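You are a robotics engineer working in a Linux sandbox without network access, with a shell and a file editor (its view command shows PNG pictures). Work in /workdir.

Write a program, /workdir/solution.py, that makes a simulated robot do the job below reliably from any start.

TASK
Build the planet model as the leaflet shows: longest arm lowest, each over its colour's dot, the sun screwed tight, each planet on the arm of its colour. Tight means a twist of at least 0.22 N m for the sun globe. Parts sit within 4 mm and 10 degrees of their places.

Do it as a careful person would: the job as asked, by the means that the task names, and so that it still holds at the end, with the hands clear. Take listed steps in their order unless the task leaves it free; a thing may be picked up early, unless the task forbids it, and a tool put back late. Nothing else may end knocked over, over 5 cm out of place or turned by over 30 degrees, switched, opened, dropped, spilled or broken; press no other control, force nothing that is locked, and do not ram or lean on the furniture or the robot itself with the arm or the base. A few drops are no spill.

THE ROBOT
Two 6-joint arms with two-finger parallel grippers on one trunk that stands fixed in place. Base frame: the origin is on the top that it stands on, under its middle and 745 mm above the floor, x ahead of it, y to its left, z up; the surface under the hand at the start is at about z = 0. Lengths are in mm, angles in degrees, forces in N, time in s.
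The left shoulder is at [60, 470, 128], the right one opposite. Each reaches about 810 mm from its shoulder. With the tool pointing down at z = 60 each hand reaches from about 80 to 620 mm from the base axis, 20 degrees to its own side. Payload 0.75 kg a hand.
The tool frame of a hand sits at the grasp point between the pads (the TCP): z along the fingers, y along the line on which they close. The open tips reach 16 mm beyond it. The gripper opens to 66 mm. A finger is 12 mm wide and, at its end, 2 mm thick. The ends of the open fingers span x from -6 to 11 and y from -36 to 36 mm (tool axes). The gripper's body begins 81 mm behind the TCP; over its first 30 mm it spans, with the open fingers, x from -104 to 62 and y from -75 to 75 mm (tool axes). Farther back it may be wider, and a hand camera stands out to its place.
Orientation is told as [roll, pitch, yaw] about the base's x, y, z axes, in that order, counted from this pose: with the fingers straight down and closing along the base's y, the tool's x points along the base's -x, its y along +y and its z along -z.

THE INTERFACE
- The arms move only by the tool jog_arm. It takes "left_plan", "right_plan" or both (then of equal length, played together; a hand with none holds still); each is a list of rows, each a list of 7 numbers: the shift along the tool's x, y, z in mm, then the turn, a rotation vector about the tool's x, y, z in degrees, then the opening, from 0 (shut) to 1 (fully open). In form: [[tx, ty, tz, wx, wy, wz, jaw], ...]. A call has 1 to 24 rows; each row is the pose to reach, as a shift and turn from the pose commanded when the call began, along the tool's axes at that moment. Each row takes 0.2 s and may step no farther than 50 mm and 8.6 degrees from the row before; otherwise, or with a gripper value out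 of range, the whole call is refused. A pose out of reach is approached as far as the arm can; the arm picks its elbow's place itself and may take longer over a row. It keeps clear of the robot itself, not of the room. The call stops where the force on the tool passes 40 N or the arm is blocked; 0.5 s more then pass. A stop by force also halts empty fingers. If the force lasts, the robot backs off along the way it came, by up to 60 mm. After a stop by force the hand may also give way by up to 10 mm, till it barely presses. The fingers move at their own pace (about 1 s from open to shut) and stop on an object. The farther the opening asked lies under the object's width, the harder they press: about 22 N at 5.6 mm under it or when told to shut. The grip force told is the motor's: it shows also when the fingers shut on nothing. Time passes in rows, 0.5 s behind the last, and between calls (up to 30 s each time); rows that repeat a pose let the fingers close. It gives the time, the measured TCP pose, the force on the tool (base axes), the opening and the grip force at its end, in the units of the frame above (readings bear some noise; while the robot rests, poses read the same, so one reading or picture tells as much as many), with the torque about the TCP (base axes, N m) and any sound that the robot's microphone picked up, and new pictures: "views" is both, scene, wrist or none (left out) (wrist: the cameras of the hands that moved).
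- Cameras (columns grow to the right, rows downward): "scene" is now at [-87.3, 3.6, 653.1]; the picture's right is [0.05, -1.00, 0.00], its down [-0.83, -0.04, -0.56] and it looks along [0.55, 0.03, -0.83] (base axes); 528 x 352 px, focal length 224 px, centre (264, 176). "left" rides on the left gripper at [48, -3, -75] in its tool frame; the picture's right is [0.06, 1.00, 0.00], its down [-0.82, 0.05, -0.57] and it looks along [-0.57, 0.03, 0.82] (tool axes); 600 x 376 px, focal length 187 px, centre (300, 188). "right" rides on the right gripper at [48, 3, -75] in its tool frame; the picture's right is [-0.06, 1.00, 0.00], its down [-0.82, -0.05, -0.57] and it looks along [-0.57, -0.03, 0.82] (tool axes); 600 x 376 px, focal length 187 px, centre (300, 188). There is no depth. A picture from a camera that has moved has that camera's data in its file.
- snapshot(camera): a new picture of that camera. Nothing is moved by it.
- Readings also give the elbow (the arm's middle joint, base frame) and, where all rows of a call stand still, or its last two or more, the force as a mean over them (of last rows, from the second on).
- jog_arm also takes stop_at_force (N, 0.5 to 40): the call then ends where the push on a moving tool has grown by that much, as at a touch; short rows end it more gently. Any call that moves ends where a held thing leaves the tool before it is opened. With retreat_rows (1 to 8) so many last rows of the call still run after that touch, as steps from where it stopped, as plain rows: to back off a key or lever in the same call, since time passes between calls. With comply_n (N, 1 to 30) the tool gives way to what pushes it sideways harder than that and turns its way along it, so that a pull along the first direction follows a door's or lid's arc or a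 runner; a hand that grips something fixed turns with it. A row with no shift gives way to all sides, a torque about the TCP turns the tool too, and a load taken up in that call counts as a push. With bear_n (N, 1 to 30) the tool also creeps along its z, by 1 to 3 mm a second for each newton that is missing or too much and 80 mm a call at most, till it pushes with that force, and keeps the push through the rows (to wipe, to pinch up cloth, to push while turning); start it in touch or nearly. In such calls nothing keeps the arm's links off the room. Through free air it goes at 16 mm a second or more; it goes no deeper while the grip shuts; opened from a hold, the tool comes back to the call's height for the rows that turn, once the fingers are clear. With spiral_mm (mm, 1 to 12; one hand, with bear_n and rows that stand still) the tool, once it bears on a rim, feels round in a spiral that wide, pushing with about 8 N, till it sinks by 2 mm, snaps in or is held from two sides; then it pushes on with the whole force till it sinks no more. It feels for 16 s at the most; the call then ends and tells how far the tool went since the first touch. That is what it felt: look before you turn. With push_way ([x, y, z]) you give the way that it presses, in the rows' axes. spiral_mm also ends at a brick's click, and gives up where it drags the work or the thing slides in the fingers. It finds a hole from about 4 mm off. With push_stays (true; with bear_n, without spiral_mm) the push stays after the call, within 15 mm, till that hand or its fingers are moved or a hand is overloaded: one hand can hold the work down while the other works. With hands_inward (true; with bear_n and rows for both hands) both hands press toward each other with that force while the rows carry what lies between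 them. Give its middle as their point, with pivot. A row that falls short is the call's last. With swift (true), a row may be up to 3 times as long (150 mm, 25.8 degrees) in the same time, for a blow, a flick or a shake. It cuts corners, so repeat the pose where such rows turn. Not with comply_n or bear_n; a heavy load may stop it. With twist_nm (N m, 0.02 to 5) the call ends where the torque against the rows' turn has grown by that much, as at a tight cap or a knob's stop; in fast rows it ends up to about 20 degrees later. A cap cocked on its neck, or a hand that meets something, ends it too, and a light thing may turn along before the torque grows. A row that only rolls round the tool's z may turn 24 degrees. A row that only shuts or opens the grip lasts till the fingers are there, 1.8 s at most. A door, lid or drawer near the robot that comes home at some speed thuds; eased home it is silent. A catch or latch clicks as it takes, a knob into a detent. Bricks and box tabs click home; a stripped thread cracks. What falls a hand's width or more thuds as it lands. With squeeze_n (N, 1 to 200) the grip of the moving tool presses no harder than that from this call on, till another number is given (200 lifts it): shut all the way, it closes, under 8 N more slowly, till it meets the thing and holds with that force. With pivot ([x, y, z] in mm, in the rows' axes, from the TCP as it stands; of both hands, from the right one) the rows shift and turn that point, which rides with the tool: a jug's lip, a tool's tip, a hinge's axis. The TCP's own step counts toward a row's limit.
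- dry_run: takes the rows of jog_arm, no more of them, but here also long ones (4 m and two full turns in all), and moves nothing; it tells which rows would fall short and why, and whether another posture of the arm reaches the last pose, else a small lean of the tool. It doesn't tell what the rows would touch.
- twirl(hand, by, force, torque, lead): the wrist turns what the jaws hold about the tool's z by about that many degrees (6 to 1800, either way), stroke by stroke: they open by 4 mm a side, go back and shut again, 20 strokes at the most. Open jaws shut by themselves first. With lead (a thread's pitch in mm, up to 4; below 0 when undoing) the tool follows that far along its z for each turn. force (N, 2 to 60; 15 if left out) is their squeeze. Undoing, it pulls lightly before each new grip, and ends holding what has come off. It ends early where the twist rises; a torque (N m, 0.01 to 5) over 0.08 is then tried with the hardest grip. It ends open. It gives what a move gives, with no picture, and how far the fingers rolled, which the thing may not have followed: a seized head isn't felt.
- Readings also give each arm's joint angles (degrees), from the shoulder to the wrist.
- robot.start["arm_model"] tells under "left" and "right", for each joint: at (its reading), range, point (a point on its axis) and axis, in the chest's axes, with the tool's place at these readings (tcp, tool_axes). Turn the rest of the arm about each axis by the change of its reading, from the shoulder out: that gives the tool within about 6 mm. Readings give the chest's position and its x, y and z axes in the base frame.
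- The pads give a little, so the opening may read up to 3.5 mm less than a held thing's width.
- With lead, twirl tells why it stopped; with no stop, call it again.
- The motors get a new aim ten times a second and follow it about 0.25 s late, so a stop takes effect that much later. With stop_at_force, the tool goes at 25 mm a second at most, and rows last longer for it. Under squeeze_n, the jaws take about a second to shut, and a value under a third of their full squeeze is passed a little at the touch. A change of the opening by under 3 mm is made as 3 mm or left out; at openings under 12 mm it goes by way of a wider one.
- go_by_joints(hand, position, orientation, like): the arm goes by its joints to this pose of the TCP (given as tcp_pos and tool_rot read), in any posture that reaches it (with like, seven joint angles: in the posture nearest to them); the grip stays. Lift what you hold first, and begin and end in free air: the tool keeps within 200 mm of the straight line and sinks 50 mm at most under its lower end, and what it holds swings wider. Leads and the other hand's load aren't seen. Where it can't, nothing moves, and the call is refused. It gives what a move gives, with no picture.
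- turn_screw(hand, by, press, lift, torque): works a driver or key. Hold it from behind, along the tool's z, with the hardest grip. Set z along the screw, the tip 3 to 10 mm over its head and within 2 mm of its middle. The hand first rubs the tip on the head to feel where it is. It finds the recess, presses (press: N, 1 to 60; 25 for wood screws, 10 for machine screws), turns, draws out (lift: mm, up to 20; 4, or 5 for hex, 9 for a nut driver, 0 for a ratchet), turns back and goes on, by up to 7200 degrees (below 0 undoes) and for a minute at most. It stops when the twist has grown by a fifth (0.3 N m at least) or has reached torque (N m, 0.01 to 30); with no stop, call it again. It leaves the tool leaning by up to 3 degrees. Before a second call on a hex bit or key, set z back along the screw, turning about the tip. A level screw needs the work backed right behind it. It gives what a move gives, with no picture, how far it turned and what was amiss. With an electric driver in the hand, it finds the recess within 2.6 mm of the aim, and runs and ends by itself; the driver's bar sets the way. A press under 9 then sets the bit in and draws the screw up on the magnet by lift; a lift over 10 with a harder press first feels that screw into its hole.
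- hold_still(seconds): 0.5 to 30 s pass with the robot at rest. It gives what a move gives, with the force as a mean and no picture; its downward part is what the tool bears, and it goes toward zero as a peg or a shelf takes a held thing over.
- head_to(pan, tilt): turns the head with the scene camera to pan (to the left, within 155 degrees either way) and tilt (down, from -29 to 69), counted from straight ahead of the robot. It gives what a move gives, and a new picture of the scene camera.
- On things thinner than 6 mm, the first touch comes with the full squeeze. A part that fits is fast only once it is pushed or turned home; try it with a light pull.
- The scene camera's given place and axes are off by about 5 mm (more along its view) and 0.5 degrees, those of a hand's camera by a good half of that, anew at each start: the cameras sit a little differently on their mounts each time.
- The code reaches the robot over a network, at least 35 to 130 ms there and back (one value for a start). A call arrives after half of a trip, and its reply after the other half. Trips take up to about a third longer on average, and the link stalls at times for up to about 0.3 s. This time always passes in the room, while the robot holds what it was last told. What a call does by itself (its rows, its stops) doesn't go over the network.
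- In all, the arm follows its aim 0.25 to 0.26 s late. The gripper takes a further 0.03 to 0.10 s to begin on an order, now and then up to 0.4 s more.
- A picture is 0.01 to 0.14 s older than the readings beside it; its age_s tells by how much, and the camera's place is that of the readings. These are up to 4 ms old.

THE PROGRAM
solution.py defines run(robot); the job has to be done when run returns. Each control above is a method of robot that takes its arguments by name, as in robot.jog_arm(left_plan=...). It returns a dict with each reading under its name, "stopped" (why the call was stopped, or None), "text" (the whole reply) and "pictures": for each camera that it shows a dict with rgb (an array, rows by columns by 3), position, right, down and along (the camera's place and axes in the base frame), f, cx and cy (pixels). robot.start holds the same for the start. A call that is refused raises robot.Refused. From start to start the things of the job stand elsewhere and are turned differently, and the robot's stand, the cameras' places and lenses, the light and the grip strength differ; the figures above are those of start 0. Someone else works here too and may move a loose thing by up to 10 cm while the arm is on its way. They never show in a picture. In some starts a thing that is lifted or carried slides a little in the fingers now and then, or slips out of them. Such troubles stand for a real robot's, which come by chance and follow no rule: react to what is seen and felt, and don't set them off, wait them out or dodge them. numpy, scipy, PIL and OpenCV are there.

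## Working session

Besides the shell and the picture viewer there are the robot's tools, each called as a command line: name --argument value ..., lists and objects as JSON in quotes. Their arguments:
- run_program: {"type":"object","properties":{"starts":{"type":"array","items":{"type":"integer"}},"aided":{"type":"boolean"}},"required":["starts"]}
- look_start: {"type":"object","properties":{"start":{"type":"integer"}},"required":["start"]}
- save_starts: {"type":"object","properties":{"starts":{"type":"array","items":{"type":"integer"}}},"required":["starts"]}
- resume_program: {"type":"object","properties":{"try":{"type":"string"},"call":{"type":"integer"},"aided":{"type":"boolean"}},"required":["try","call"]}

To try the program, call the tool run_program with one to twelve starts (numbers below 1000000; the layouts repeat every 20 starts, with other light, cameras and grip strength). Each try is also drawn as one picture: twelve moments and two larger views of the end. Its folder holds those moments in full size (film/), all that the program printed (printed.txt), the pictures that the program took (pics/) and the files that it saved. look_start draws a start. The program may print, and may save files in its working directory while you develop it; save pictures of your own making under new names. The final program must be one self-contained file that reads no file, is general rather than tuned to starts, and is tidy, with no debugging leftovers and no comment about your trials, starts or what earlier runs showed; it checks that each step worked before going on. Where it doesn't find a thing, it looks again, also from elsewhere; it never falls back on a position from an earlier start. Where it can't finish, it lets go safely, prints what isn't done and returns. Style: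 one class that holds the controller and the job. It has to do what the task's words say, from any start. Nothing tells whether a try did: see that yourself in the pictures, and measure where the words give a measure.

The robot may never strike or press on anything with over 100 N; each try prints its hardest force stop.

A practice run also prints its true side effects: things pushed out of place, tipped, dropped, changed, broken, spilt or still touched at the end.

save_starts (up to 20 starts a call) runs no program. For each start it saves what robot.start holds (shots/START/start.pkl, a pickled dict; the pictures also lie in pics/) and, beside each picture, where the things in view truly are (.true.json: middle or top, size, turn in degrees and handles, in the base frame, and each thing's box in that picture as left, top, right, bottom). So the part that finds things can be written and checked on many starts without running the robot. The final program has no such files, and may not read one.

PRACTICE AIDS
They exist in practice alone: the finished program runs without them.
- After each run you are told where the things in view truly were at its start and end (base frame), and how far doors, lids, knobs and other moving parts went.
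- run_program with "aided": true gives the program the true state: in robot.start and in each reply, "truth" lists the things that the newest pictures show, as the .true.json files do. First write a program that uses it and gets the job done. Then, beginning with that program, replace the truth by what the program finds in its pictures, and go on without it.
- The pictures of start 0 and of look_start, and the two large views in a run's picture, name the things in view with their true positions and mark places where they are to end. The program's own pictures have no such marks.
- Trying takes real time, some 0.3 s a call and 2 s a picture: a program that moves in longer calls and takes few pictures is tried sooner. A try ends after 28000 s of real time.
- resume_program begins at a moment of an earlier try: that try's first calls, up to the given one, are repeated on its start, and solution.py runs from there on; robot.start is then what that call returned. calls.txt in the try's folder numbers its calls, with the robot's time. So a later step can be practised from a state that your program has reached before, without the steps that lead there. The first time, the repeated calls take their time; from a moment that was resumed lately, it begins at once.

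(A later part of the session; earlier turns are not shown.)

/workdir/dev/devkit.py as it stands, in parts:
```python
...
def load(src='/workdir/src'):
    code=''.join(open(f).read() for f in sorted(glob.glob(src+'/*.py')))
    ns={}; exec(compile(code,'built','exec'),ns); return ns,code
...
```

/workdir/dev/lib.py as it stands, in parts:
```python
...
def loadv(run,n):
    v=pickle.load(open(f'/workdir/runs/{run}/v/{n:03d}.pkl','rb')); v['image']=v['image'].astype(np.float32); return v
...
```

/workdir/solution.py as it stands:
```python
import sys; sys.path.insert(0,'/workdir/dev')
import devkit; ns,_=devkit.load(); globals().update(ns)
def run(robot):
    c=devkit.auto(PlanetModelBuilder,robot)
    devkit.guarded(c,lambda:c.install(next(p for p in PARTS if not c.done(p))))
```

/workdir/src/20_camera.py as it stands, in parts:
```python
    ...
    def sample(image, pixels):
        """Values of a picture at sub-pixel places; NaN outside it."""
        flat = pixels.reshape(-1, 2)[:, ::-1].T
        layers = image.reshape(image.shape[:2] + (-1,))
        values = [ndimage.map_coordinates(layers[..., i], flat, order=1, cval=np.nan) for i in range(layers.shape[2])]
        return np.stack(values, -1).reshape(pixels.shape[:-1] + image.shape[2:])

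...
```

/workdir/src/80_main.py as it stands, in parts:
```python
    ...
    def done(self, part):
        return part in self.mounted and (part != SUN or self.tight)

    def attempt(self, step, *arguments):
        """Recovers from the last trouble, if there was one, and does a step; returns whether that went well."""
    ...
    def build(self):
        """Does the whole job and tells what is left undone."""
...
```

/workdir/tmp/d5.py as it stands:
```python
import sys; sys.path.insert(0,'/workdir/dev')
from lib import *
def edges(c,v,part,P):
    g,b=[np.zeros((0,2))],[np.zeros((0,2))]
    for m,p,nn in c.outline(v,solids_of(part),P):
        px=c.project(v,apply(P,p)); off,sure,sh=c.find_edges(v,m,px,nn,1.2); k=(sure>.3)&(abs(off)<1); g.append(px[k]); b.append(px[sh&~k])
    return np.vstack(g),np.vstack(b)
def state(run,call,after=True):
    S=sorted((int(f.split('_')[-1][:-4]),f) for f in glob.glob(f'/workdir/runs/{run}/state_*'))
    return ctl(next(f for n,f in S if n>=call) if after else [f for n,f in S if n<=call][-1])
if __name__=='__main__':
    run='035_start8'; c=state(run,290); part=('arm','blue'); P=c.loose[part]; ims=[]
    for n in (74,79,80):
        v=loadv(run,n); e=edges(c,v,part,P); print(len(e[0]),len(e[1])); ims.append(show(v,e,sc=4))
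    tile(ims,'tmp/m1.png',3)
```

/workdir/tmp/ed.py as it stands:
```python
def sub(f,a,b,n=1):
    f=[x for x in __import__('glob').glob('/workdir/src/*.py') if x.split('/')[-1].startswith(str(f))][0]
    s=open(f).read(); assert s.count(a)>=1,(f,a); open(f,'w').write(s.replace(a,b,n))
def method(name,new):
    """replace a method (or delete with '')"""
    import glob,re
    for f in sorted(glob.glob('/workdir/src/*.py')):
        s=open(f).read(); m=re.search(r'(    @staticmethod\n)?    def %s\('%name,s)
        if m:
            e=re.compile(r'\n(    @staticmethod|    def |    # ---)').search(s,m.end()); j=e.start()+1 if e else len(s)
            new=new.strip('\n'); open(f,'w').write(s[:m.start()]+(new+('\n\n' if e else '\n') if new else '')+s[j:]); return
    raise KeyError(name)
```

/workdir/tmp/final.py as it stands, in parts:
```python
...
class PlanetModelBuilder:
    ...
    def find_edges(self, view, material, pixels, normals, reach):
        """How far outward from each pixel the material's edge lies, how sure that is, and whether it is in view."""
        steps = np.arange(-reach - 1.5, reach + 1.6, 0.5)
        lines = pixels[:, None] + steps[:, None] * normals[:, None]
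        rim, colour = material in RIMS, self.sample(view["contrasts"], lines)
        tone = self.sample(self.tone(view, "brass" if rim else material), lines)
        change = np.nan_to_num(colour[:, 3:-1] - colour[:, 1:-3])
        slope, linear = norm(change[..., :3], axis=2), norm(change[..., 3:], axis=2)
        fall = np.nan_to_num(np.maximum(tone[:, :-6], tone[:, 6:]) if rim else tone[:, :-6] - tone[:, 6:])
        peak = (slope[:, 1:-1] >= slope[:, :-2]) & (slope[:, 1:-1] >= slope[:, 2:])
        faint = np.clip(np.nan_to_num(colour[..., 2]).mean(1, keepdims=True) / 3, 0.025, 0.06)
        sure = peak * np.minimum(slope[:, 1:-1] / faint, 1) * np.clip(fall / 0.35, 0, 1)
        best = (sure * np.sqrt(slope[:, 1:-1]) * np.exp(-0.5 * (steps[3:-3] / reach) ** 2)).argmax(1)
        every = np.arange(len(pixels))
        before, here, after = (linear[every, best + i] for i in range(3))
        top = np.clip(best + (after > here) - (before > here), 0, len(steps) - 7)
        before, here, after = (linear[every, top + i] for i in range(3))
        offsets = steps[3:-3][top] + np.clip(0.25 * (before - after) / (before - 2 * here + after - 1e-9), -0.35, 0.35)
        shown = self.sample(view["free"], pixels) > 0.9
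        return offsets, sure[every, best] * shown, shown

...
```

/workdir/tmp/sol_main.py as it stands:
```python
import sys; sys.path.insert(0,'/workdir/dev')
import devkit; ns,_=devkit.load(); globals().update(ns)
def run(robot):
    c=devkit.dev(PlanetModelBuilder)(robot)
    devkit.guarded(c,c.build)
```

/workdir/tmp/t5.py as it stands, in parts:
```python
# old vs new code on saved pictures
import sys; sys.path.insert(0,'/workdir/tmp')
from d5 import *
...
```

```bash
cd /workdir && cp tmp/sol_main.py solution.py && df -h . | tail -1
```

```text
/dev/vda        252G  8.3G   73G  11% /
```

run_program --starts '[20,21,23,24,25,26,27,28,29,30,33,35]' --aided true

```text
start 20: the program ran to its end; ended at 145 s after 40 calls; force stops 0; side effects: none; picture: runs/038_start20/film.png
truly, at the start (base frame, mm): planet model base middle [354.0, 97.0, 60.0], turned -38.0 degrees; purple planet arm middle [302.0, 352.0, 55.0], turned 1.0 degrees; neptune globe middle [364.0, -173.0, 27.0], turned 107.0 degrees; teal planet arm middle [292.0, 468.0, 50.0], turned 1.0 degrees; uranus globe middle [183.0, -440.0, 10.0], turned -36.0 degrees; yellow planet arm middle [286.0, 294.0, 44.0], turned 1.0 degrees; saturn globe middle [340.0, -265.0, 33.0], turned 180.0 degrees; orange planet arm middle [277.0, 410.0, 39.0], turned 1.0 degrees; jupiter globe middle [422.0, -147.0, 34.0], turned 142.0 degrees; red planet arm middle [443.0, 412.0, 33.0], turned -179.0 degrees; mars globe middle [255.0, -298.0, 23.0], turned -67.0 degrees; blue planet arm middle [451.0, 296.0, 28.0], turned -179.0 degrees; earth globe middle [340.0, -345.0, 27.0], turned 180.0 degrees; white planet arm middle [455.0, 470.0, 22.0], turned -179.0 degrees; venus globe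 middle [191.0, -185.0, 25.0], turned 175.0 degrees; grey planet arm middle [463.0, 354.0, 17.0], turned -179.0 degrees
truly, at the end (base frame, mm): planet model base middle [354.0, 97.0, 60.0], turned -38.0 degrees; purple planet arm middle [302.0, 352.0, 55.0], turned 1.0 degrees; neptune globe middle [364.0, -173.0, 27.0], turned 107.0 degrees; teal planet arm middle [292.0, 468.0, 50.0], turned 1.0 degrees; uranus globe middle [183.0, -440.0, 10.0], turned -36.0 degrees; yellow planet arm middle [286.0, 294.0, 44.0], turned 1.0 degrees; saturn globe middle [340.0, -265.0, 33.0], turned 180.0 degrees; orange planet arm middle [277.0, 410.0, 39.0], turned 1.0 degrees; jupiter globe middle [422.0, -147.0, 34.0], turned 142.0 degrees; red planet arm middle [443.0, 412.0, 33.0], turned -179.0 degrees; mars globe middle [255.0, -298.0, 23.0], turned -67.0 degrees; blue planet arm middle [451.0, 296.0, 28.0], turned -179.0 degrees; earth globe middle [340.0, -345.0, 27.0], turned 180.0 degrees; white planet arm middle [455.0, 470.0, 22.0], turned -179.0 degrees; venus globe middle [191.0, -185.0, 25.0], turned 175.0 degrees; grey planet arm middle [463.0, 354.0, 17.0], turned -179.0 degrees

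start 21: the program ran to its end; ended at 152 s after 42 calls; force stops 0; side effects: none; picture: runs/038_start21/film.png
truly, at the start (base frame, mm): planet model base middle [284.0, 14.0, 60.0], turned -110.0 degrees; purple planet arm middle [270.0, 298.0, 55.0], turned -2.0 degrees; neptune globe middle [445.0, -184.0, 19.0], turned -119.0 degrees; teal planet arm middle [265.0, 415.0, 50.0], turned -2.0 degrees; uranus globe middle [195.0, -232.0, 18.0], turned 29.0 degrees; yellow planet arm middle [252.0, 241.0, 44.0], turned -2.0 degrees; saturn globe middle [340.0, -315.0, 33.0], turned 180.0 degrees; orange planet arm middle [248.0, 357.0, 39.0], turned -2.0 degrees; jupiter globe middle [459.0, -245.0, 34.0], turned 70.0 degrees; red planet arm middle [414.0, 352.0, 33.0], turned 178.0 degrees; mars globe middle [238.0, -357.0, 23.0], turned 170.0 degrees; blue planet arm middle [417.0, 236.0, 28.0], turned 178.0 degrees; earth globe middle [386.0, -219.0, 25.0], turned -158.0 degrees; white planet arm middle [429.0, 410.0, 22.0], turned 178.0 degrees; venus globe middle [291.0, -371.0, 25.0], turned -154.0 degrees; grey planet arm middle [432.0, 293.0, 17.0], turned 178.0 degrees
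truly, at the end (base frame, mm): planet model base middle [284.0, 14.0, 60.0], turned -110.0 degrees; purple planet arm middle [270.0, 298.0, 55.0], turned -2.0 degrees; neptune globe middle [445.0, -184.0, 19.0], turned -119.0 degrees; teal planet arm middle [265.0, 415.0, 50.0], turned -2.0 degrees; uranus globe middle [195.0, -232.0, 18.0], turned 29.0 degrees; yellow planet arm middle [252.0, 241.0, 44.0], turned -2.0 degrees; saturn globe middle [340.0, -315.0, 33.0], turned 180.0 degrees; orange planet arm middle [248.0, 357.0, 39.0], turned -2.0 degrees; jupiter globe middle [459.0, -245.0, 34.0], turned 70.0 degrees; red planet arm middle [414.0, 352.0, 33.0], turned 178.0 degrees; mars globe middle [238.0, -357.0, 23.0], turned 170.0 degrees; blue planet arm middle [417.0, 236.0, 28.0], turned 178.0 degrees; earth globe middle [386.0, -219.0, 25.0], turned -158.0 degrees; white planet arm middle [429.0, 410.0, 22.0], turned 178.0 degrees; venus globe middle [291.0, -371.0, 25.0], turned -154.0 degrees; grey planet arm middle [432.0, 293.0, 17.0], turned 178.0 degrees

start 23: the program ran to its end; ended at 150 s after 40 calls; force stops 0; side effects: none; picture: runs/038_start23/film.png
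truly, at the start (base frame, mm): planet model base middle [282.0, 113.0, 60.0], turned 89.0 degrees; purple planet arm middle [285.0, 346.0, 55.0], turned 0.0 degrees; neptune globe middle [331.0, -331.0, 27.0], turned 70.0 degrees; teal planet arm middle [277.0, 462.0, 50.0], turned 0.0 degrees; uranus globe middle [274.0, -167.0, 28.0], turned -123.0 degrees; yellow planet arm middle [118.0, 299.0, 36.0], turned 122.0 degrees; saturn globe middle [340.0, -265.0, 33.0], turned 180.0 degrees; orange planet arm middle [261.0, 404.0, 39.0], turned 0.0 degrees; jupiter globe middle [427.0, -215.0, 34.0], turned -77.0 degrees; red planet arm middle [427.0, 404.0, 33.0], turned 180.0 degrees; mars globe middle [174.0, -301.0, 15.0], turned 3.0 degrees; blue planet arm middle [476.0, 258.0, 29.0], turned 122.0 degrees; earth globe middle [376.0, -199.0, 25.0], turned -87.0 degrees; white planet arm middle [440.0, 462.0, 22.0], turned 180.0 degrees; venus globe middle [274.0, -260.0, 25.0], turned -114.0 degrees; grey planet arm middle [447.0, 346.0, 17.0], turned 180.0 degrees
truly, at the end (base frame, mm): planet model base middle [282.0, 113.0, 60.0], turned 89.0 degrees; purple planet arm middle [285.0, 346.0, 55.0], turned 0.0 degrees; neptune globe middle [331.0, -331.0, 27.0], turned 70.0 degrees; teal planet arm middle [277.0, 462.0, 50.0], turned 0.0 degrees; uranus globe middle [274.0, -167.0, 28.0], turned -123.0 degrees; yellow planet arm middle [118.0, 299.0, 36.0], turned 122.0 degrees; saturn globe middle [340.0, -265.0, 33.0], turned 180.0 degrees; orange planet arm middle [261.0, 404.0, 39.0], turned 0.0 degrees; jupiter globe middle [427.0, -215.0, 34.0], turned -77.0 degrees; red planet arm middle [427.0, 404.0, 33.0], turned 180.0 degrees; mars globe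 middle [174.0, -301.0, 15.0], turned 3.0 degrees; blue planet arm middle [476.0, 258.0, 29.0], turned 122.0 degrees; earth globe middle [376.0, -199.0, 25.0], turned -87.0 degrees; white planet arm middle [440.0, 462.0, 22.0], turned 180.0 degrees; venus globe middle [274.0, -260.0, 25.0], turned -114.0 degrees; grey planet arm middle [447.0, 346.0, 17.0], turned 180.0 degrees

start 24: the program ran to its end; ended at 148 s after 41 calls; force stops 0; side effects: none; picture: runs/038_start24/film.png
truly, at the start (base frame, mm): planet model base middle [260.0, 91.0, 60.0], turned -174.0 degrees; purple planet arm middle [269.0, 368.0, 55.0], turned -11.0 degrees; neptune globe middle [440.0, -265.0, 29.0], turned -180.0 degrees; teal planet arm middle [284.0, 484.0, 50.0], turned -11.0 degrees; uranus globe middle [197.0, -364.0, 28.0], turned 150.0 degrees; yellow planet arm middle [173.0, 321.0, 44.0], turned -179.0 degrees; saturn globe middle [340.0, -265.0, 33.0], turned -180.0 degrees; orange planet arm middle [257.0, 430.0, 39.0], turned -11.0 degrees; jupiter globe middle [384.0, -180.0, 34.0], turned 59.0 degrees; red planet arm middle [420.0, 398.0, 33.0], turned 169.0 degrees; mars globe middle [258.0, -192.0, 23.0], turned 44.0 degrees; blue planet arm middle [387.0, 257.0, 28.0], turned -20.0 degrees; earth globe middle [340.0, -345.0, 27.0], turned -180.0 degrees; white planet arm middle [444.0, 452.0, 22.0], turned 169.0 degrees; venus globe middle [167.0, -183.0, 17.0], turned -103.0 degrees; grey planet arm middle [428.0, 337.0, 17.0], turned 169.0 degrees
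truly, at the end (base frame, mm): planet model base middle [260.0, 91.0, 60.0], turned -174.0 degrees; purple planet arm middle [269.0, 368.0, 55.0], turned -11.0 degrees; neptune globe middle [440.0, -265.0, 29.0], turned -180.0 degrees; teal planet arm middle [284.0, 484.0, 50.0], turned -11.0 degrees; uranus globe middle [197.0, -364.0, 28.0], turned 150.0 degrees; yellow planet arm middle [173.0, 321.0, 44.0], turned -179.0 degrees; saturn globe middle [340.0, -265.0, 33.0], turned -180.0 degrees; orange planet arm middle [257.0, 430.0, 39.0], turned -11.0 degrees; jupiter globe middle [384.0, -180.0, 34.0], turned 59.0 degrees; red planet arm middle [420.0, 398.0, 33.0], turned 169.0 degrees; mars globe middle [258.0, -192.0, 23.0], turned 44.0 degrees; blue planet arm middle [387.0, 257.0, 28.0], turned -20.0 degrees; earth globe middle [340.0, -345.0, 27.0], turned -180.0 degrees; white planet arm middle [444.0, 452.0, 22.0], turned 169.0 degrees; venus globe middle [167.0, -183.0, 17.0], turned -103.0 degrees; grey planet arm middle [428.0, 337.0, 17.0], turned 169.0 degrees

start 25: the program ran to its end; ended at 149 s after 40 calls; force stops 0; side effects: none; picture: runs/038_start25/film.png
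truly, at the start (base frame, mm): planet model base middle [266.0, 121.0, 60.0], turned -116.0 degrees; purple planet arm middle [277.0, 426.0, 55.0], turned -2.0 degrees; neptune globe middle [440.0, -215.0, 29.0], turned 180.0 degrees; teal planet arm middle [274.0, 542.0, 50.0], turned -2.0 degrees; uranus globe middle [146.0, -215.0, 20.0], turned -24.0 degrees; yellow planet arm middle [258.0, 369.0, 44.0], turned -2.0 degrees; saturn globe middle [340.0, -215.0, 33.0], turned 180.0 degrees; orange planet arm middle [255.0, 485.0, 39.0], turned -2.0 degrees; jupiter globe middle [428.0, -86.0, 26.0], turned -2.0 degrees; red planet arm middle [421.0, 478.0, 33.0], turned 178.0 degrees; mars globe middle [144.0, -293.0, 15.0], turned -41.0 degrees; blue planet arm middle [395.0, 361.0, 28.0], turned -19.0 degrees; earth globe middle [340.0, -295.0, 27.0], turned 180.0 degrees; white planet arm middle [437.0, 535.0, 22.0], turned 178.0 degrees; venus globe middle [215.0, -314.0, 25.0], turned -129.0 degrees; grey planet arm middle [438.0, 419.0, 17.0], turned 178.0 degrees
truly, at the end (base frame, mm): planet model base middle [266.0, 121.0, 60.0], turned -116.0 degrees; purple planet arm middle [277.0, 426.0, 55.0], turned -2.0 degrees; neptune globe middle [440.0, -215.0, 29.0], turned 180.0 degrees; teal planet arm middle [274.0, 542.0, 50.0], turned -2.0 degrees; uranus globe middle [146.0, -215.0, 20.0], turned -24.0 degrees; yellow planet arm middle [258.0, 369.0, 44.0], turned -2.0 degrees; saturn globe middle [340.0, -215.0, 33.0], turned 180.0 degrees; orange planet arm middle [255.0, 485.0, 39.0], turned -2.0 degrees; jupiter globe middle [428.0, -86.0, 26.0], turned -2.0 degrees; red planet arm middle [421.0, 478.0, 33.0], turned 178.0 degrees; mars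 globe middle [144.0, -293.0, 15.0], turned -41.0 degrees; blue planet arm middle [395.0, 361.0, 28.0], turned -19.0 degrees; earth globe middle [340.0, -295.0, 27.0], turned 180.0 degrees; white planet arm middle [437.0, 535.0, 22.0], turned 178.0 degrees; venus globe middle [215.0, -314.0, 25.0], turned -129.0 degrees; grey planet arm middle [438.0, 419.0, 17.0], turned 178.0 degrees

start 26: the program ran to its end; ended at 147 s after 40 calls; force stops 0; side effects: none; picture: runs/038_start26/film.png
truly, at the start (base frame, mm): planet model base middle [344.0, 36.0, 60.0], turned -82.0 degrees; purple planet arm middle [294.0, 362.0, 55.0], turned -3.0 degrees; neptune globe middle [473.0, -202.0, 27.0], turned -146.0 degrees; teal planet arm middle [291.0, 478.0, 50.0], turned -3.0 degrees; uranus globe middle [236.0, -381.0, 28.0], turned 59.0 degrees; yellow planet arm middle [275.0, 305.0, 44.0], turned -3.0 degrees; saturn globe middle [340.0, -265.0, 33.0], turned 180.0 degrees; orange planet arm middle [272.0, 421.0, 39.0], turned -3.0 degrees; jupiter globe middle [354.0, -139.0, 26.0], turned 12.0 degrees; red planet arm middle [438.0, 413.0, 33.0], turned 177.0 degrees; mars globe middle [284.0, -208.0, 23.0], turned 154.0 degrees; blue planet arm middle [392.0, 232.0, 20.0], turned -163.0 degrees; earth globe middle [323.0, -326.0, 25.0], turned -22.0 degrees; white planet arm middle [454.0, 470.0, 22.0], turned 177.0 degrees; venus globe middle [200.0, -302.0, 25.0], turned -77.0 degrees; grey planet arm middle [455.0, 354.0, 17.0], turned 177.0 degrees
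truly, at the end (base frame, mm): planet model base middle [344.0, 36.0, 60.0], turned -82.0 degrees; purple planet arm middle [294.0, 362.0, 55.0], turned -3.0 degrees; neptune globe middle [473.0, -202.0, 27.0], turned -146.0 degrees; teal planet arm middle [291.0, 478.0, 50.0], turned -3.0 degrees; uranus globe middle [236.0, -381.0, 28.0], turned 59.0 degrees; yellow planet arm middle [275.0, 305.0, 44.0], turned -3.0 degrees; saturn globe middle [340.0, -265.0, 33.0], turned 180.0 degrees; orange planet arm middle [272.0, 421.0, 39.0], turned -3.0 degrees; jupiter globe middle [354.0, -139.0, 26.0], turned 12.0 degrees; red planet arm middle [438.0, 413.0, 33.0], turned 177.0 degrees; mars globe middle [284.0, -208.0, 23.0], turned 154.0 degrees; blue planet arm middle [392.0, 232.0, 20.0], turned -163.0 degrees; earth globe middle [323.0, -326.0, 25.0], turned -22.0 degrees; white planet arm middle [454.0, 470.0, 22.0], turned 177.0 degrees; venus globe middle [200.0, -302.0, 25.0], turned -77.0 degrees; grey planet arm middle [455.0, 354.0, 17.0], turned 177.0 degrees

start 27: the program ran to its end; ended at 151 s after 41 calls; force stops 0; side effects: none; picture: runs/038_start27/film.png
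truly, at the start (base frame, mm): planet model base middle [311.0, -7.0, 60.0], turned 158.0 degrees; purple planet arm middle [285.0, 248.0, 55.0], turned -2.0 degrees; neptune globe middle [403.0, -232.0, 19.0], turned 145.0 degrees; teal planet arm middle [281.0, 364.0, 50.0], turned -2.0 degrees; uranus globe middle [286.0, -271.0, 28.0], turned -104.0 degrees; yellow planet arm middle [267.0, 191.0, 44.0], turned -2.0 degrees; saturn globe middle [340.0, -365.0, 33.0], turned 180.0 degrees; orange planet arm middle [139.0, 260.0, 31.0], turned -93.0 degrees; jupiter globe middle [488.0, -253.0, 34.0], turned 20.0 degrees; red planet arm middle [429.0, 301.0, 33.0], turned 178.0 degrees; blue planet arm middle [431.0, 185.0, 28.0], turned 178.0 degrees; earth globe middle [399.0, -324.0, 25.0], turned -83.0 degrees; white planet arm middle [444.0, 359.0, 22.0], turned 178.0 degrees; venus globe middle [265.0, -331.0, 25.0], turned -98.0 degrees; grey planet arm middle [446.0, 243.0, 17.0], turned 178.0 degrees; mercury globe middle [343.0, -227.0, 14.0], turned -124.0 degrees
truly, at the end (base frame, mm): planet model base middle [311.0, -7.0, 60.0], turned 158.0 degrees; purple planet arm middle [285.0, 248.0, 55.0], turned -2.0 degrees; neptune globe middle [403.0, -232.0, 19.0], turned 145.0 degrees; teal planet arm middle [281.0, 364.0, 50.0], turned -2.0 degrees; uranus globe middle [286.0, -271.0, 28.0], turned -104.0 degrees; yellow planet arm middle [267.0, 191.0, 44.0], turned -2.0 degrees; saturn globe middle [340.0, -365.0, 33.0], turned 180.0 degrees; orange planet arm middle [139.0, 260.0, 31.0], turned -93.0 degrees; jupiter globe middle [488.0, -253.0, 34.0], turned 20.0 degrees; red planet arm middle [429.0, 301.0, 33.0], turned 178.0 degrees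; mars globe middle [178.0, -441.0, 15.0], turned -29.0 degrees; blue planet arm middle [431.0, 185.0, 28.0], turned 178.0 degrees; earth globe middle [399.0, -324.0, 25.0], turned -83.0 degrees; white planet arm middle [444.0, 359.0, 22.0], turned 178.0 degrees; venus globe middle [265.0, -331.0, 25.0], turned -98.0 degrees; grey planet arm middle [446.0, 243.0, 17.0], turned 178.0 degrees

start 28: the program ran to its end; ended at 146 s after 40 calls; force stops 0; side effects: none; picture: runs/038_start28/film.png
truly, at the start (base frame, mm): planet model base middle [326.0, -76.0, 60.0], turned -96.0 degrees; purple planet arm middle [302.0, 247.0, 55.0], turned 0.0 degrees; neptune globe middle [421.0, -314.0, 27.0], turned 131.0 degrees; teal planet arm middle [293.0, 363.0, 50.0], turned 0.0 degrees; uranus globe middle [186.0, -366.0, 20.0], turned 3.0 degrees; yellow planet arm middle [286.0, 188.0, 44.0], turned 0.0 degrees; saturn globe middle [340.0, -365.0, 33.0], turned 180.0 degrees; orange planet arm middle [121.0, 244.0, 31.0], turned -104.0 degrees; jupiter globe middle [488.0, -334.0, 34.0], turned -8.0 degrees; red planet arm middle [443.0, 305.0, 33.0], turned -180.0 degrees; mars globe middle [273.0, -291.0, 23.0], turned -174.0 degrees; blue planet arm middle [451.0, 189.0, 28.0], turned -180.0 degrees; earth globe middle [448.0, -257.0, 25.0], turned -43.0 degrees; white planet arm middle [456.0, 363.0, 22.0], turned -180.0 degrees; venus globe middle [209.0, -310.0, 25.0], turned -132.0 degrees; grey planet arm middle [463.0, 247.0, 17.0], turned -180.0 degrees
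truly, at the end (base frame, mm): planet model base middle [326.0, -76.0, 60.0], turned -96.0 degrees; purple planet arm middle [302.0, 247.0, 55.0], turned 0.0 degrees; neptune globe middle [421.0, -314.0, 27.0], turned 131.0 degrees; teal planet arm middle [293.0, 363.0, 50.0], turned 0.0 degrees; uranus globe middle [186.0, -366.0, 20.0], turned 3.0 degrees; yellow planet arm middle [286.0, 188.0, 44.0], turned 0.0 degrees; saturn globe middle [340.0, -365.0, 33.0], turned 180.0 degrees; orange planet arm middle [121.0, 244.0, 31.0], turned -104.0 degrees; jupiter globe middle [488.0, -334.0, 34.0], turned -8.0 degrees; red planet arm middle [443.0, 305.0, 33.0], turned -180.0 degrees; mars globe middle [273.0, -291.0, 23.0], turned -174.0 degrees; blue planet arm middle [451.0, 189.0, 28.0], turned -180.0 degrees; earth globe middle [448.0, -257.0, 25.0], turned -43.0 degrees; white planet arm middle [456.0, 363.0, 22.0], turned -180.0 degrees; venus globe middle [209.0, -310.0, 25.0], turned -132.0 degrees; grey planet arm middle [463.0, 247.0, 17.0], turned -180.0 degrees

start 29: the program ran to its end; ended at 151 s after 41 calls; force stops 0; side effects: none; picture: runs/038_start29/film.png
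truly, at the start (base frame, mm): planet model base middle [244.0, -44.0, 60.0], turned -78.0 degrees; purple planet arm middle [104.0, 316.0, 47.0], turned -118.0 degrees; neptune globe middle [390.0, -293.0, 27.0], turned 61.0 degrees; teal planet arm middle [277.0, 362.0, 50.0], turned 0.0 degrees; uranus globe middle [181.0, -400.0, 20.0], turned 15.0 degrees; yellow planet arm middle [269.0, 188.0, 44.0], turned 0.0 degrees; saturn globe middle [369.0, -227.0, 23.0], turned -87.0 degrees; orange planet arm middle [254.0, 262.0, 39.0], turned -153.0 degrees; jupiter globe middle [487.0, -285.0, 34.0], turned -149.0 degrees; red planet arm middle [427.0, 304.0, 33.0], turned -180.0 degrees; mars globe middle [295.0, -470.0, 23.0], turned 84.0 degrees; blue planet arm middle [441.0, 158.0, 29.0], turned 124.0 degrees; earth globe middle [434.0, -323.0, 25.0], turned 6.0 degrees; white planet arm middle [440.0, 362.0, 22.0], turned -180.0 degrees; venus globe middle [261.0, -345.0, 25.0], turned 73.0 degrees; grey planet arm middle [447.0, 246.0, 17.0], turned -180.0 degrees
truly, at the end (base frame, mm): planet model base middle [244.0, -44.0, 60.0], turned -78.0 degrees; purple planet arm middle [104.0, 316.0, 47.0], turned -118.0 degrees; neptune globe middle [390.0, -293.0, 27.0], turned 61.0 degrees; teal planet arm middle [277.0, 362.0, 50.0], turned 0.0 degrees; uranus globe middle [181.0, -400.0, 20.0], turned 15.0 degrees; yellow planet arm middle [269.0, 188.0, 44.0], turned 0.0 degrees; saturn globe middle [369.0, -227.0, 23.0], turned -87.0 degrees; orange planet arm middle [254.0, 262.0, 39.0], turned -153.0 degrees; jupiter globe middle [487.0, -285.0, 34.0], turned -149.0 degrees; red planet arm middle [427.0, 304.0, 33.0], turned -180.0 degrees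; mars globe middle [295.0, -470.0, 23.0], turned 84.0 degrees; blue planet arm middle [441.0, 158.0, 29.0], turned 124.0 degrees; earth globe middle [434.0, -323.0, 25.0], turned 6.0 degrees; white planet arm middle [440.0, 362.0, 22.0], turned -180.0 degrees; venus globe middle [261.0, -345.0, 25.0], turned 73.0 degrees; grey planet arm middle [447.0, 246.0, 17.0], turned -180.0 degrees

start 30: the program ran to its end; ended at 143 s after 40 calls; force stops 0; side effects: none; picture: runs/038_start30/film.png
truly, at the start (base frame, mm): planet model base middle [351.0, 14.0, 60.0], turned -104.0 degrees; purple planet arm middle [272.0, 274.0, 55.0], turned 1.0 degrees; neptune globe middle [380.0, -268.0, 27.0], turned 4.0 degrees; teal planet arm middle [117.0, 321.0, 10.0], turned -90.0 degrees; uranus globe middle [170.0, -306.0, 20.0], turned -13.0 degrees; yellow planet arm middle [257.0, 216.0, 44.0], turned 1.0 degrees; saturn globe middle [340.0, -365.0, 33.0], turned 180.0 degrees; orange planet arm middle [247.0, 332.0, 39.0], turned 1.0 degrees; jupiter globe middle [456.0, -303.0, 34.0], turned 63.0 degrees; red planet arm middle [413.0, 334.0, 33.0], turned -179.0 degrees; mars globe middle [164.0, -373.0, 15.0], turned 22.0 degrees; blue planet arm middle [421.0, 218.0, 28.0], turned -179.0 degrees; earth globe middle [340.0, -445.0, 27.0], turned 180.0 degrees; white planet arm middle [426.0, 392.0, 22.0], turned -179.0 degrees; venus globe middle [266.0, -325.0, 25.0], turned 169.0 degrees; grey planet arm middle [434.0, 276.0, 17.0], turned -179.0 degrees
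truly, at the end (base frame, mm): planet model base middle [351.0, 14.0, 60.0], turned -104.0 degrees; purple planet arm middle [272.0, 274.0, 55.0], turned 1.0 degrees; neptune globe middle [380.0, -268.0, 27.0], turned 4.0 degrees; teal planet arm middle [117.0, 321.0, 10.0], turned -90.0 degrees; uranus globe middle [170.0, -306.0, 20.0], turned -13.0 degrees; yellow planet arm middle [257.0, 216.0, 44.0], turned 1.0 degrees; saturn globe middle [340.0, -365.0, 33.0], turned 180.0 degrees; orange planet arm middle [247.0, 332.0, 39.0], turned 1.0 degrees; jupiter globe middle [456.0, -303.0, 34.0], turned 63.0 degrees; red planet arm middle [413.0, 334.0, 33.0], turned -179.0 degrees; mars globe middle [164.0, -373.0, 15.0], turned 22.0 degrees; blue planet arm middle [421.0, 218.0, 28.0], turned -179.0 degrees; earth globe middle [340.0, -445.0, 27.0], turned 180.0 degrees; white planet arm middle [426.0, 392.0, 22.0], turned -179.0 degrees; venus globe middle [266.0, -325.0, 25.0], turned 169.0 degrees; grey planet arm middle [434.0, 276.0, 17.0], turned -179.0 degrees

start 33: the program ran to its end; ended at 148 s after 41 calls; force stops 0; side effects: none; picture: runs/038_start33/film.png
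truly, at the start (base frame, mm): planet model base middle [245.0, 75.0, 60.0], turned 168.0 degrees; purple planet arm middle [277.0, 345.0, 55.0], turned -3.0 degrees; neptune globe middle [383.0, -236.0, 27.0], turned -149.0 degrees; teal planet arm middle [275.0, 461.0, 50.0], turned -3.0 degrees; uranus globe middle [208.0, -375.0, 28.0], turned 55.0 degrees; yellow planet arm middle [258.0, 287.0, 44.0], turned -3.0 degrees; saturn globe middle [324.0, -132.0, 17.0], turned 170.0 degrees; orange planet arm middle [256.0, 404.0, 39.0], turned -3.0 degrees; jupiter globe middle [471.0, -194.0, 34.0], turned 154.0 degrees; red planet arm middle [422.0, 395.0, 33.0], turned 177.0 degrees; mars globe middle [245.0, -225.0, 23.0], turned 36.0 degrees; blue planet arm middle [414.0, 255.0, 28.0], turned -39.0 degrees; earth globe middle [340.0, -345.0, 27.0], turned 180.0 degrees; white planet arm middle [438.0, 452.0, 22.0], turned 177.0 degrees; venus globe middle [196.0, -184.0, 25.0], turned -159.0 degrees; grey planet arm middle [439.0, 336.0, 17.0], turned 177.0 degrees
truly, at the end (base frame, mm): planet model base middle [245.0, 75.0, 60.0], turned 168.0 degrees; purple planet arm middle [277.0, 345.0, 55.0], turned -3.0 degrees; neptune globe middle [383.0, -236.0, 27.0], turned -149.0 degrees; teal planet arm middle [275.0, 461.0, 50.0], turned -3.0 degrees; uranus globe middle [208.0, -375.0, 28.0], turned 55.0 degrees; yellow planet arm middle [258.0, 287.0, 44.0], turned -3.0 degrees; saturn globe middle [324.0, -132.0, 17.0], turned 170.0 degrees; orange planet arm middle [256.0, 404.0, 39.0], turned -3.0 degrees; jupiter globe middle [471.0, -194.0, 34.0], turned 154.0 degrees; red planet arm middle [422.0, 395.0, 33.0], turned 177.0 degrees; mars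 globe middle [245.0, -225.0, 23.0], turned 36.0 degrees; blue planet arm middle [414.0, 255.0, 28.0], turned -39.0 degrees; earth globe middle [340.0, -345.0, 27.0], turned 180.0 degrees; white planet arm middle [438.0, 452.0, 22.0], turned 177.0 degrees; venus globe middle [196.0, -184.0, 25.0], turned -159.0 degrees; grey planet arm middle [439.0, 336.0, 17.0], turned 177.0 degrees

start 35: the program ran to its end; ended at 145 s after 40 calls; force stops 0; side effects: none; picture: runs/038_start35/film.png
truly, at the start (base frame, mm): planet model base middle [325.0, -40.0, 60.0], turned 159.0 degrees; purple planet arm middle [285.0, 296.0, 55.0], turned 0.0 degrees; neptune globe middle [497.0, -260.0, 19.0], turned 101.0 degrees; teal planet arm middle [258.0, 433.0, 50.0], turned -158.0 degrees; uranus globe middle [152.0, -290.0, 20.0], turned -100.0 degrees; yellow planet arm middle [269.0, 238.0, 44.0], turned 0.0 degrees; saturn globe middle [340.0, -315.0, 33.0], turned 180.0 degrees; orange planet arm middle [261.0, 354.0, 39.0], turned 0.0 degrees; jupiter globe middle [385.0, -249.0, 34.0], turned -161.0 degrees; red planet arm middle [427.0, 354.0, 33.0], turned 180.0 degrees; mars globe middle [303.0, -426.0, 23.0], turned 31.0 degrees; blue planet arm middle [468.0, 212.0, 28.0], turned -78.0 degrees; earth globe middle [340.0, -395.0, 27.0], turned 180.0 degrees; white planet arm middle [440.0, 412.0, 22.0], turned 180.0 degrees; venus globe middle [246.0, -223.0, 25.0], turned 79.0 degrees; grey planet arm middle [447.0, 296.0, 17.0], turned 180.0 degrees
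truly, at the end (base frame, mm): planet model base middle [325.0, -40.0, 60.0], turned 159.0 degrees; purple planet arm middle [285.0, 296.0, 55.0], turned 0.0 degrees; neptune globe middle [497.0, -260.0, 19.0], turned 101.0 degrees; teal planet arm middle [258.0, 433.0, 50.0], turned -158.0 degrees; uranus globe middle [152.0, -290.0, 20.0], turned -100.0 degrees; yellow planet arm middle [269.0, 238.0, 44.0], turned 0.0 degrees; saturn globe middle [340.0, -315.0, 33.0], turned 180.0 degrees; orange planet arm middle [261.0, 354.0, 39.0], turned 0.0 degrees; jupiter globe middle [385.0, -249.0, 34.0], turned -161.0 degrees; red planet arm middle [427.0, 354.0, 33.0], turned 180.0 degrees; mars globe middle [303.0, -426.0, 23.0], turned 31.0 degrees; blue planet arm middle [468.0, 212.0, 28.0], turned -78.0 degrees; earth globe middle [340.0, -395.0, 27.0], turned 180.0 degrees; white planet arm middle [440.0, 412.0, 22.0], turned 180.0 degrees; venus globe middle [246.0, -223.0, 25.0], turned 79.0 degrees; grey planet arm middle [447.0, 296.0, 17.0], turned 180.0 degrees
```

```bash
cd /workdir && tail -8 runs/038_start20/tb.txt; tail -qn2 runs/038*/tb.txt | sort | uniq -c; grep -n "\brays\b\|on_level\|hand_for\|find_dots" src/*.py
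```

```text
  File "built", line 1687, in move_base
  File "built", line 1533, in look_at_base
  File "built", line 1515, in update_base
  File "built", line 1511, in fit_base
  File "built", line 1032, in fit
  File "built", line 1001, in find_edges
KeyError: 'contrasts'

     12 
     12 KeyError: 'contrasts'
```

```bash
cd /workdir && python - <<'E'
import sys; sys.path.insert(0,'/workdir/tmp')
from ed import *
sub('30','''        rim, colour = material in RIMS, self.sample(view["contrasts"], lines)
        tone = self.sample(self.tone(view, "brass" if rim else material), lines)
''','''        rim = material in RIMS
        tone = self.sample(self.tone(view, "brass" if rim else material), lines)
        colour = self.sample(view["contrasts"], lines)
''')
E
rm -rf runs/038*/v; cat > tmp/t6.py <<'E'
# replays every step of a recorded try with recorded joints and pictures, to shake out exceptions
import sys; sys.path.insert(0,'/workdir/tmp')
from d5 import *
import pickle,re,traceback
run=sys.argv[1]; D=f'/workdir/runs/{run}/'
M=[]; f=open(D+'moves.pkl','rb')
while 1:
    try: M.append(pickle.load(f))
    except EOFError: break
S=sorted(int(f.split('_')[-1][:-4]) for f in glob.glob(D+'state_*'))
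G={int(m[1]):float(m[2]) for m in re.finditer(r"\[c(\d+) .*gripped \(.*\) ([\d.]+)",open(D+'log.txt').read())}
class End(BaseException): pass
class R:
    class Refused(Exception): pass
    def dry_run(**k): return {'text':''}
    def head_to(**k): return {}
class P(PlanetModelBuilder):
    def joints(s,h): return s.q[h] if h in s.q else super().joints(h)
    def take_command(s,h): pass
    def view(s,c):
        s.nview+=1; v=loadv(run,s.nview); return v
    look=view
    def send(s,hand,commands,look=False,**o):
        m=next(s.it,None)
        if m is None or m['hand']!=hand: raise End
        s.dev=max(s.dev,abs(np.array(commands[-1])-m['cmds'][-1]).max())
        s.q[hand]=m['q1']; s.command[hand]=m['cmds'][-1]; s.reading[hand+'_ft_torque']=m['torque']
        if m['n'] in G: s.reading[hand+'_gripper_width']=G[m['n']]
        elif s.jaw[hand]>0: s.reading[hand+'_gripper_width']=66*s.jaw[hand]
        return s.view(hand) if look else None
out=[]
for a,b in zip(S,S[1:]+[99999]):
    if len(sys.argv)>2 and not any(int(x.split('-')[0])<=a<=int(x.split('-')[1]) for x in sys.argv[2:]): continue
    c=P.__new__(P); c.__dict__.update(pickle.load(open(D+f'state_{a}.pkl','rb'))); c.robot=R; c.q={}; c.dev=0; c.it=iter([m for m in M if a<m['n']<=b])
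    part=next((p for p in PARTS if not c.done(p)),None)
    try: r=c.attempt(c.advance,part) if part else c.build()
    except End: r='end'
    except Exception: r='EXC'; print(a,traceback.format_exc()[-400:])
    out.append(f"{a}:{r}{'' if r else ' '+str(c.trouble)}:{c.dev:.1f}")
print(*out)
E
time python tmp/t6.py 036_start11
```

```text
The planet model is built.
38:True:0.4 58:False the fingers can't get down to the purple arm:22.2 80:True:0.0 129:True:12.9 158:True:0.0 180:True:0.0 200:True:0.0 223:False the fingers can't get down to the orange arm:20.9 254:True:0.0 272:True:0.0 288:True:0.0 323:True:0.0 341:True:0.0 361:True:0.0 378:True:0.0 400:True:0.0 416:True:0.0 436:True:0.0 449:True:0.0 457:True:0.0 472:True:0.0 495:False the base's dots don't show:0.0 541:True:0.0 547:False the base has been moved:0.0 553:end:233.2 593:True:16.0 609:True:0.0 624:True:0.0 639:True:0.0 653:True:0.0 669:True:0.0 682:True:0.0 698:True:0.0 740:True:0.0 758:True:0.0 791:True:0.0 808:False the yellow globe isn't seated:0.0 822:True:0.8 827:True:17.4 843:True:0.0 875:True:0.0 891:True:0.0 918:None None:0.0
real	1m0.370s
user	0m59.138s
sys	0m1.007s
```

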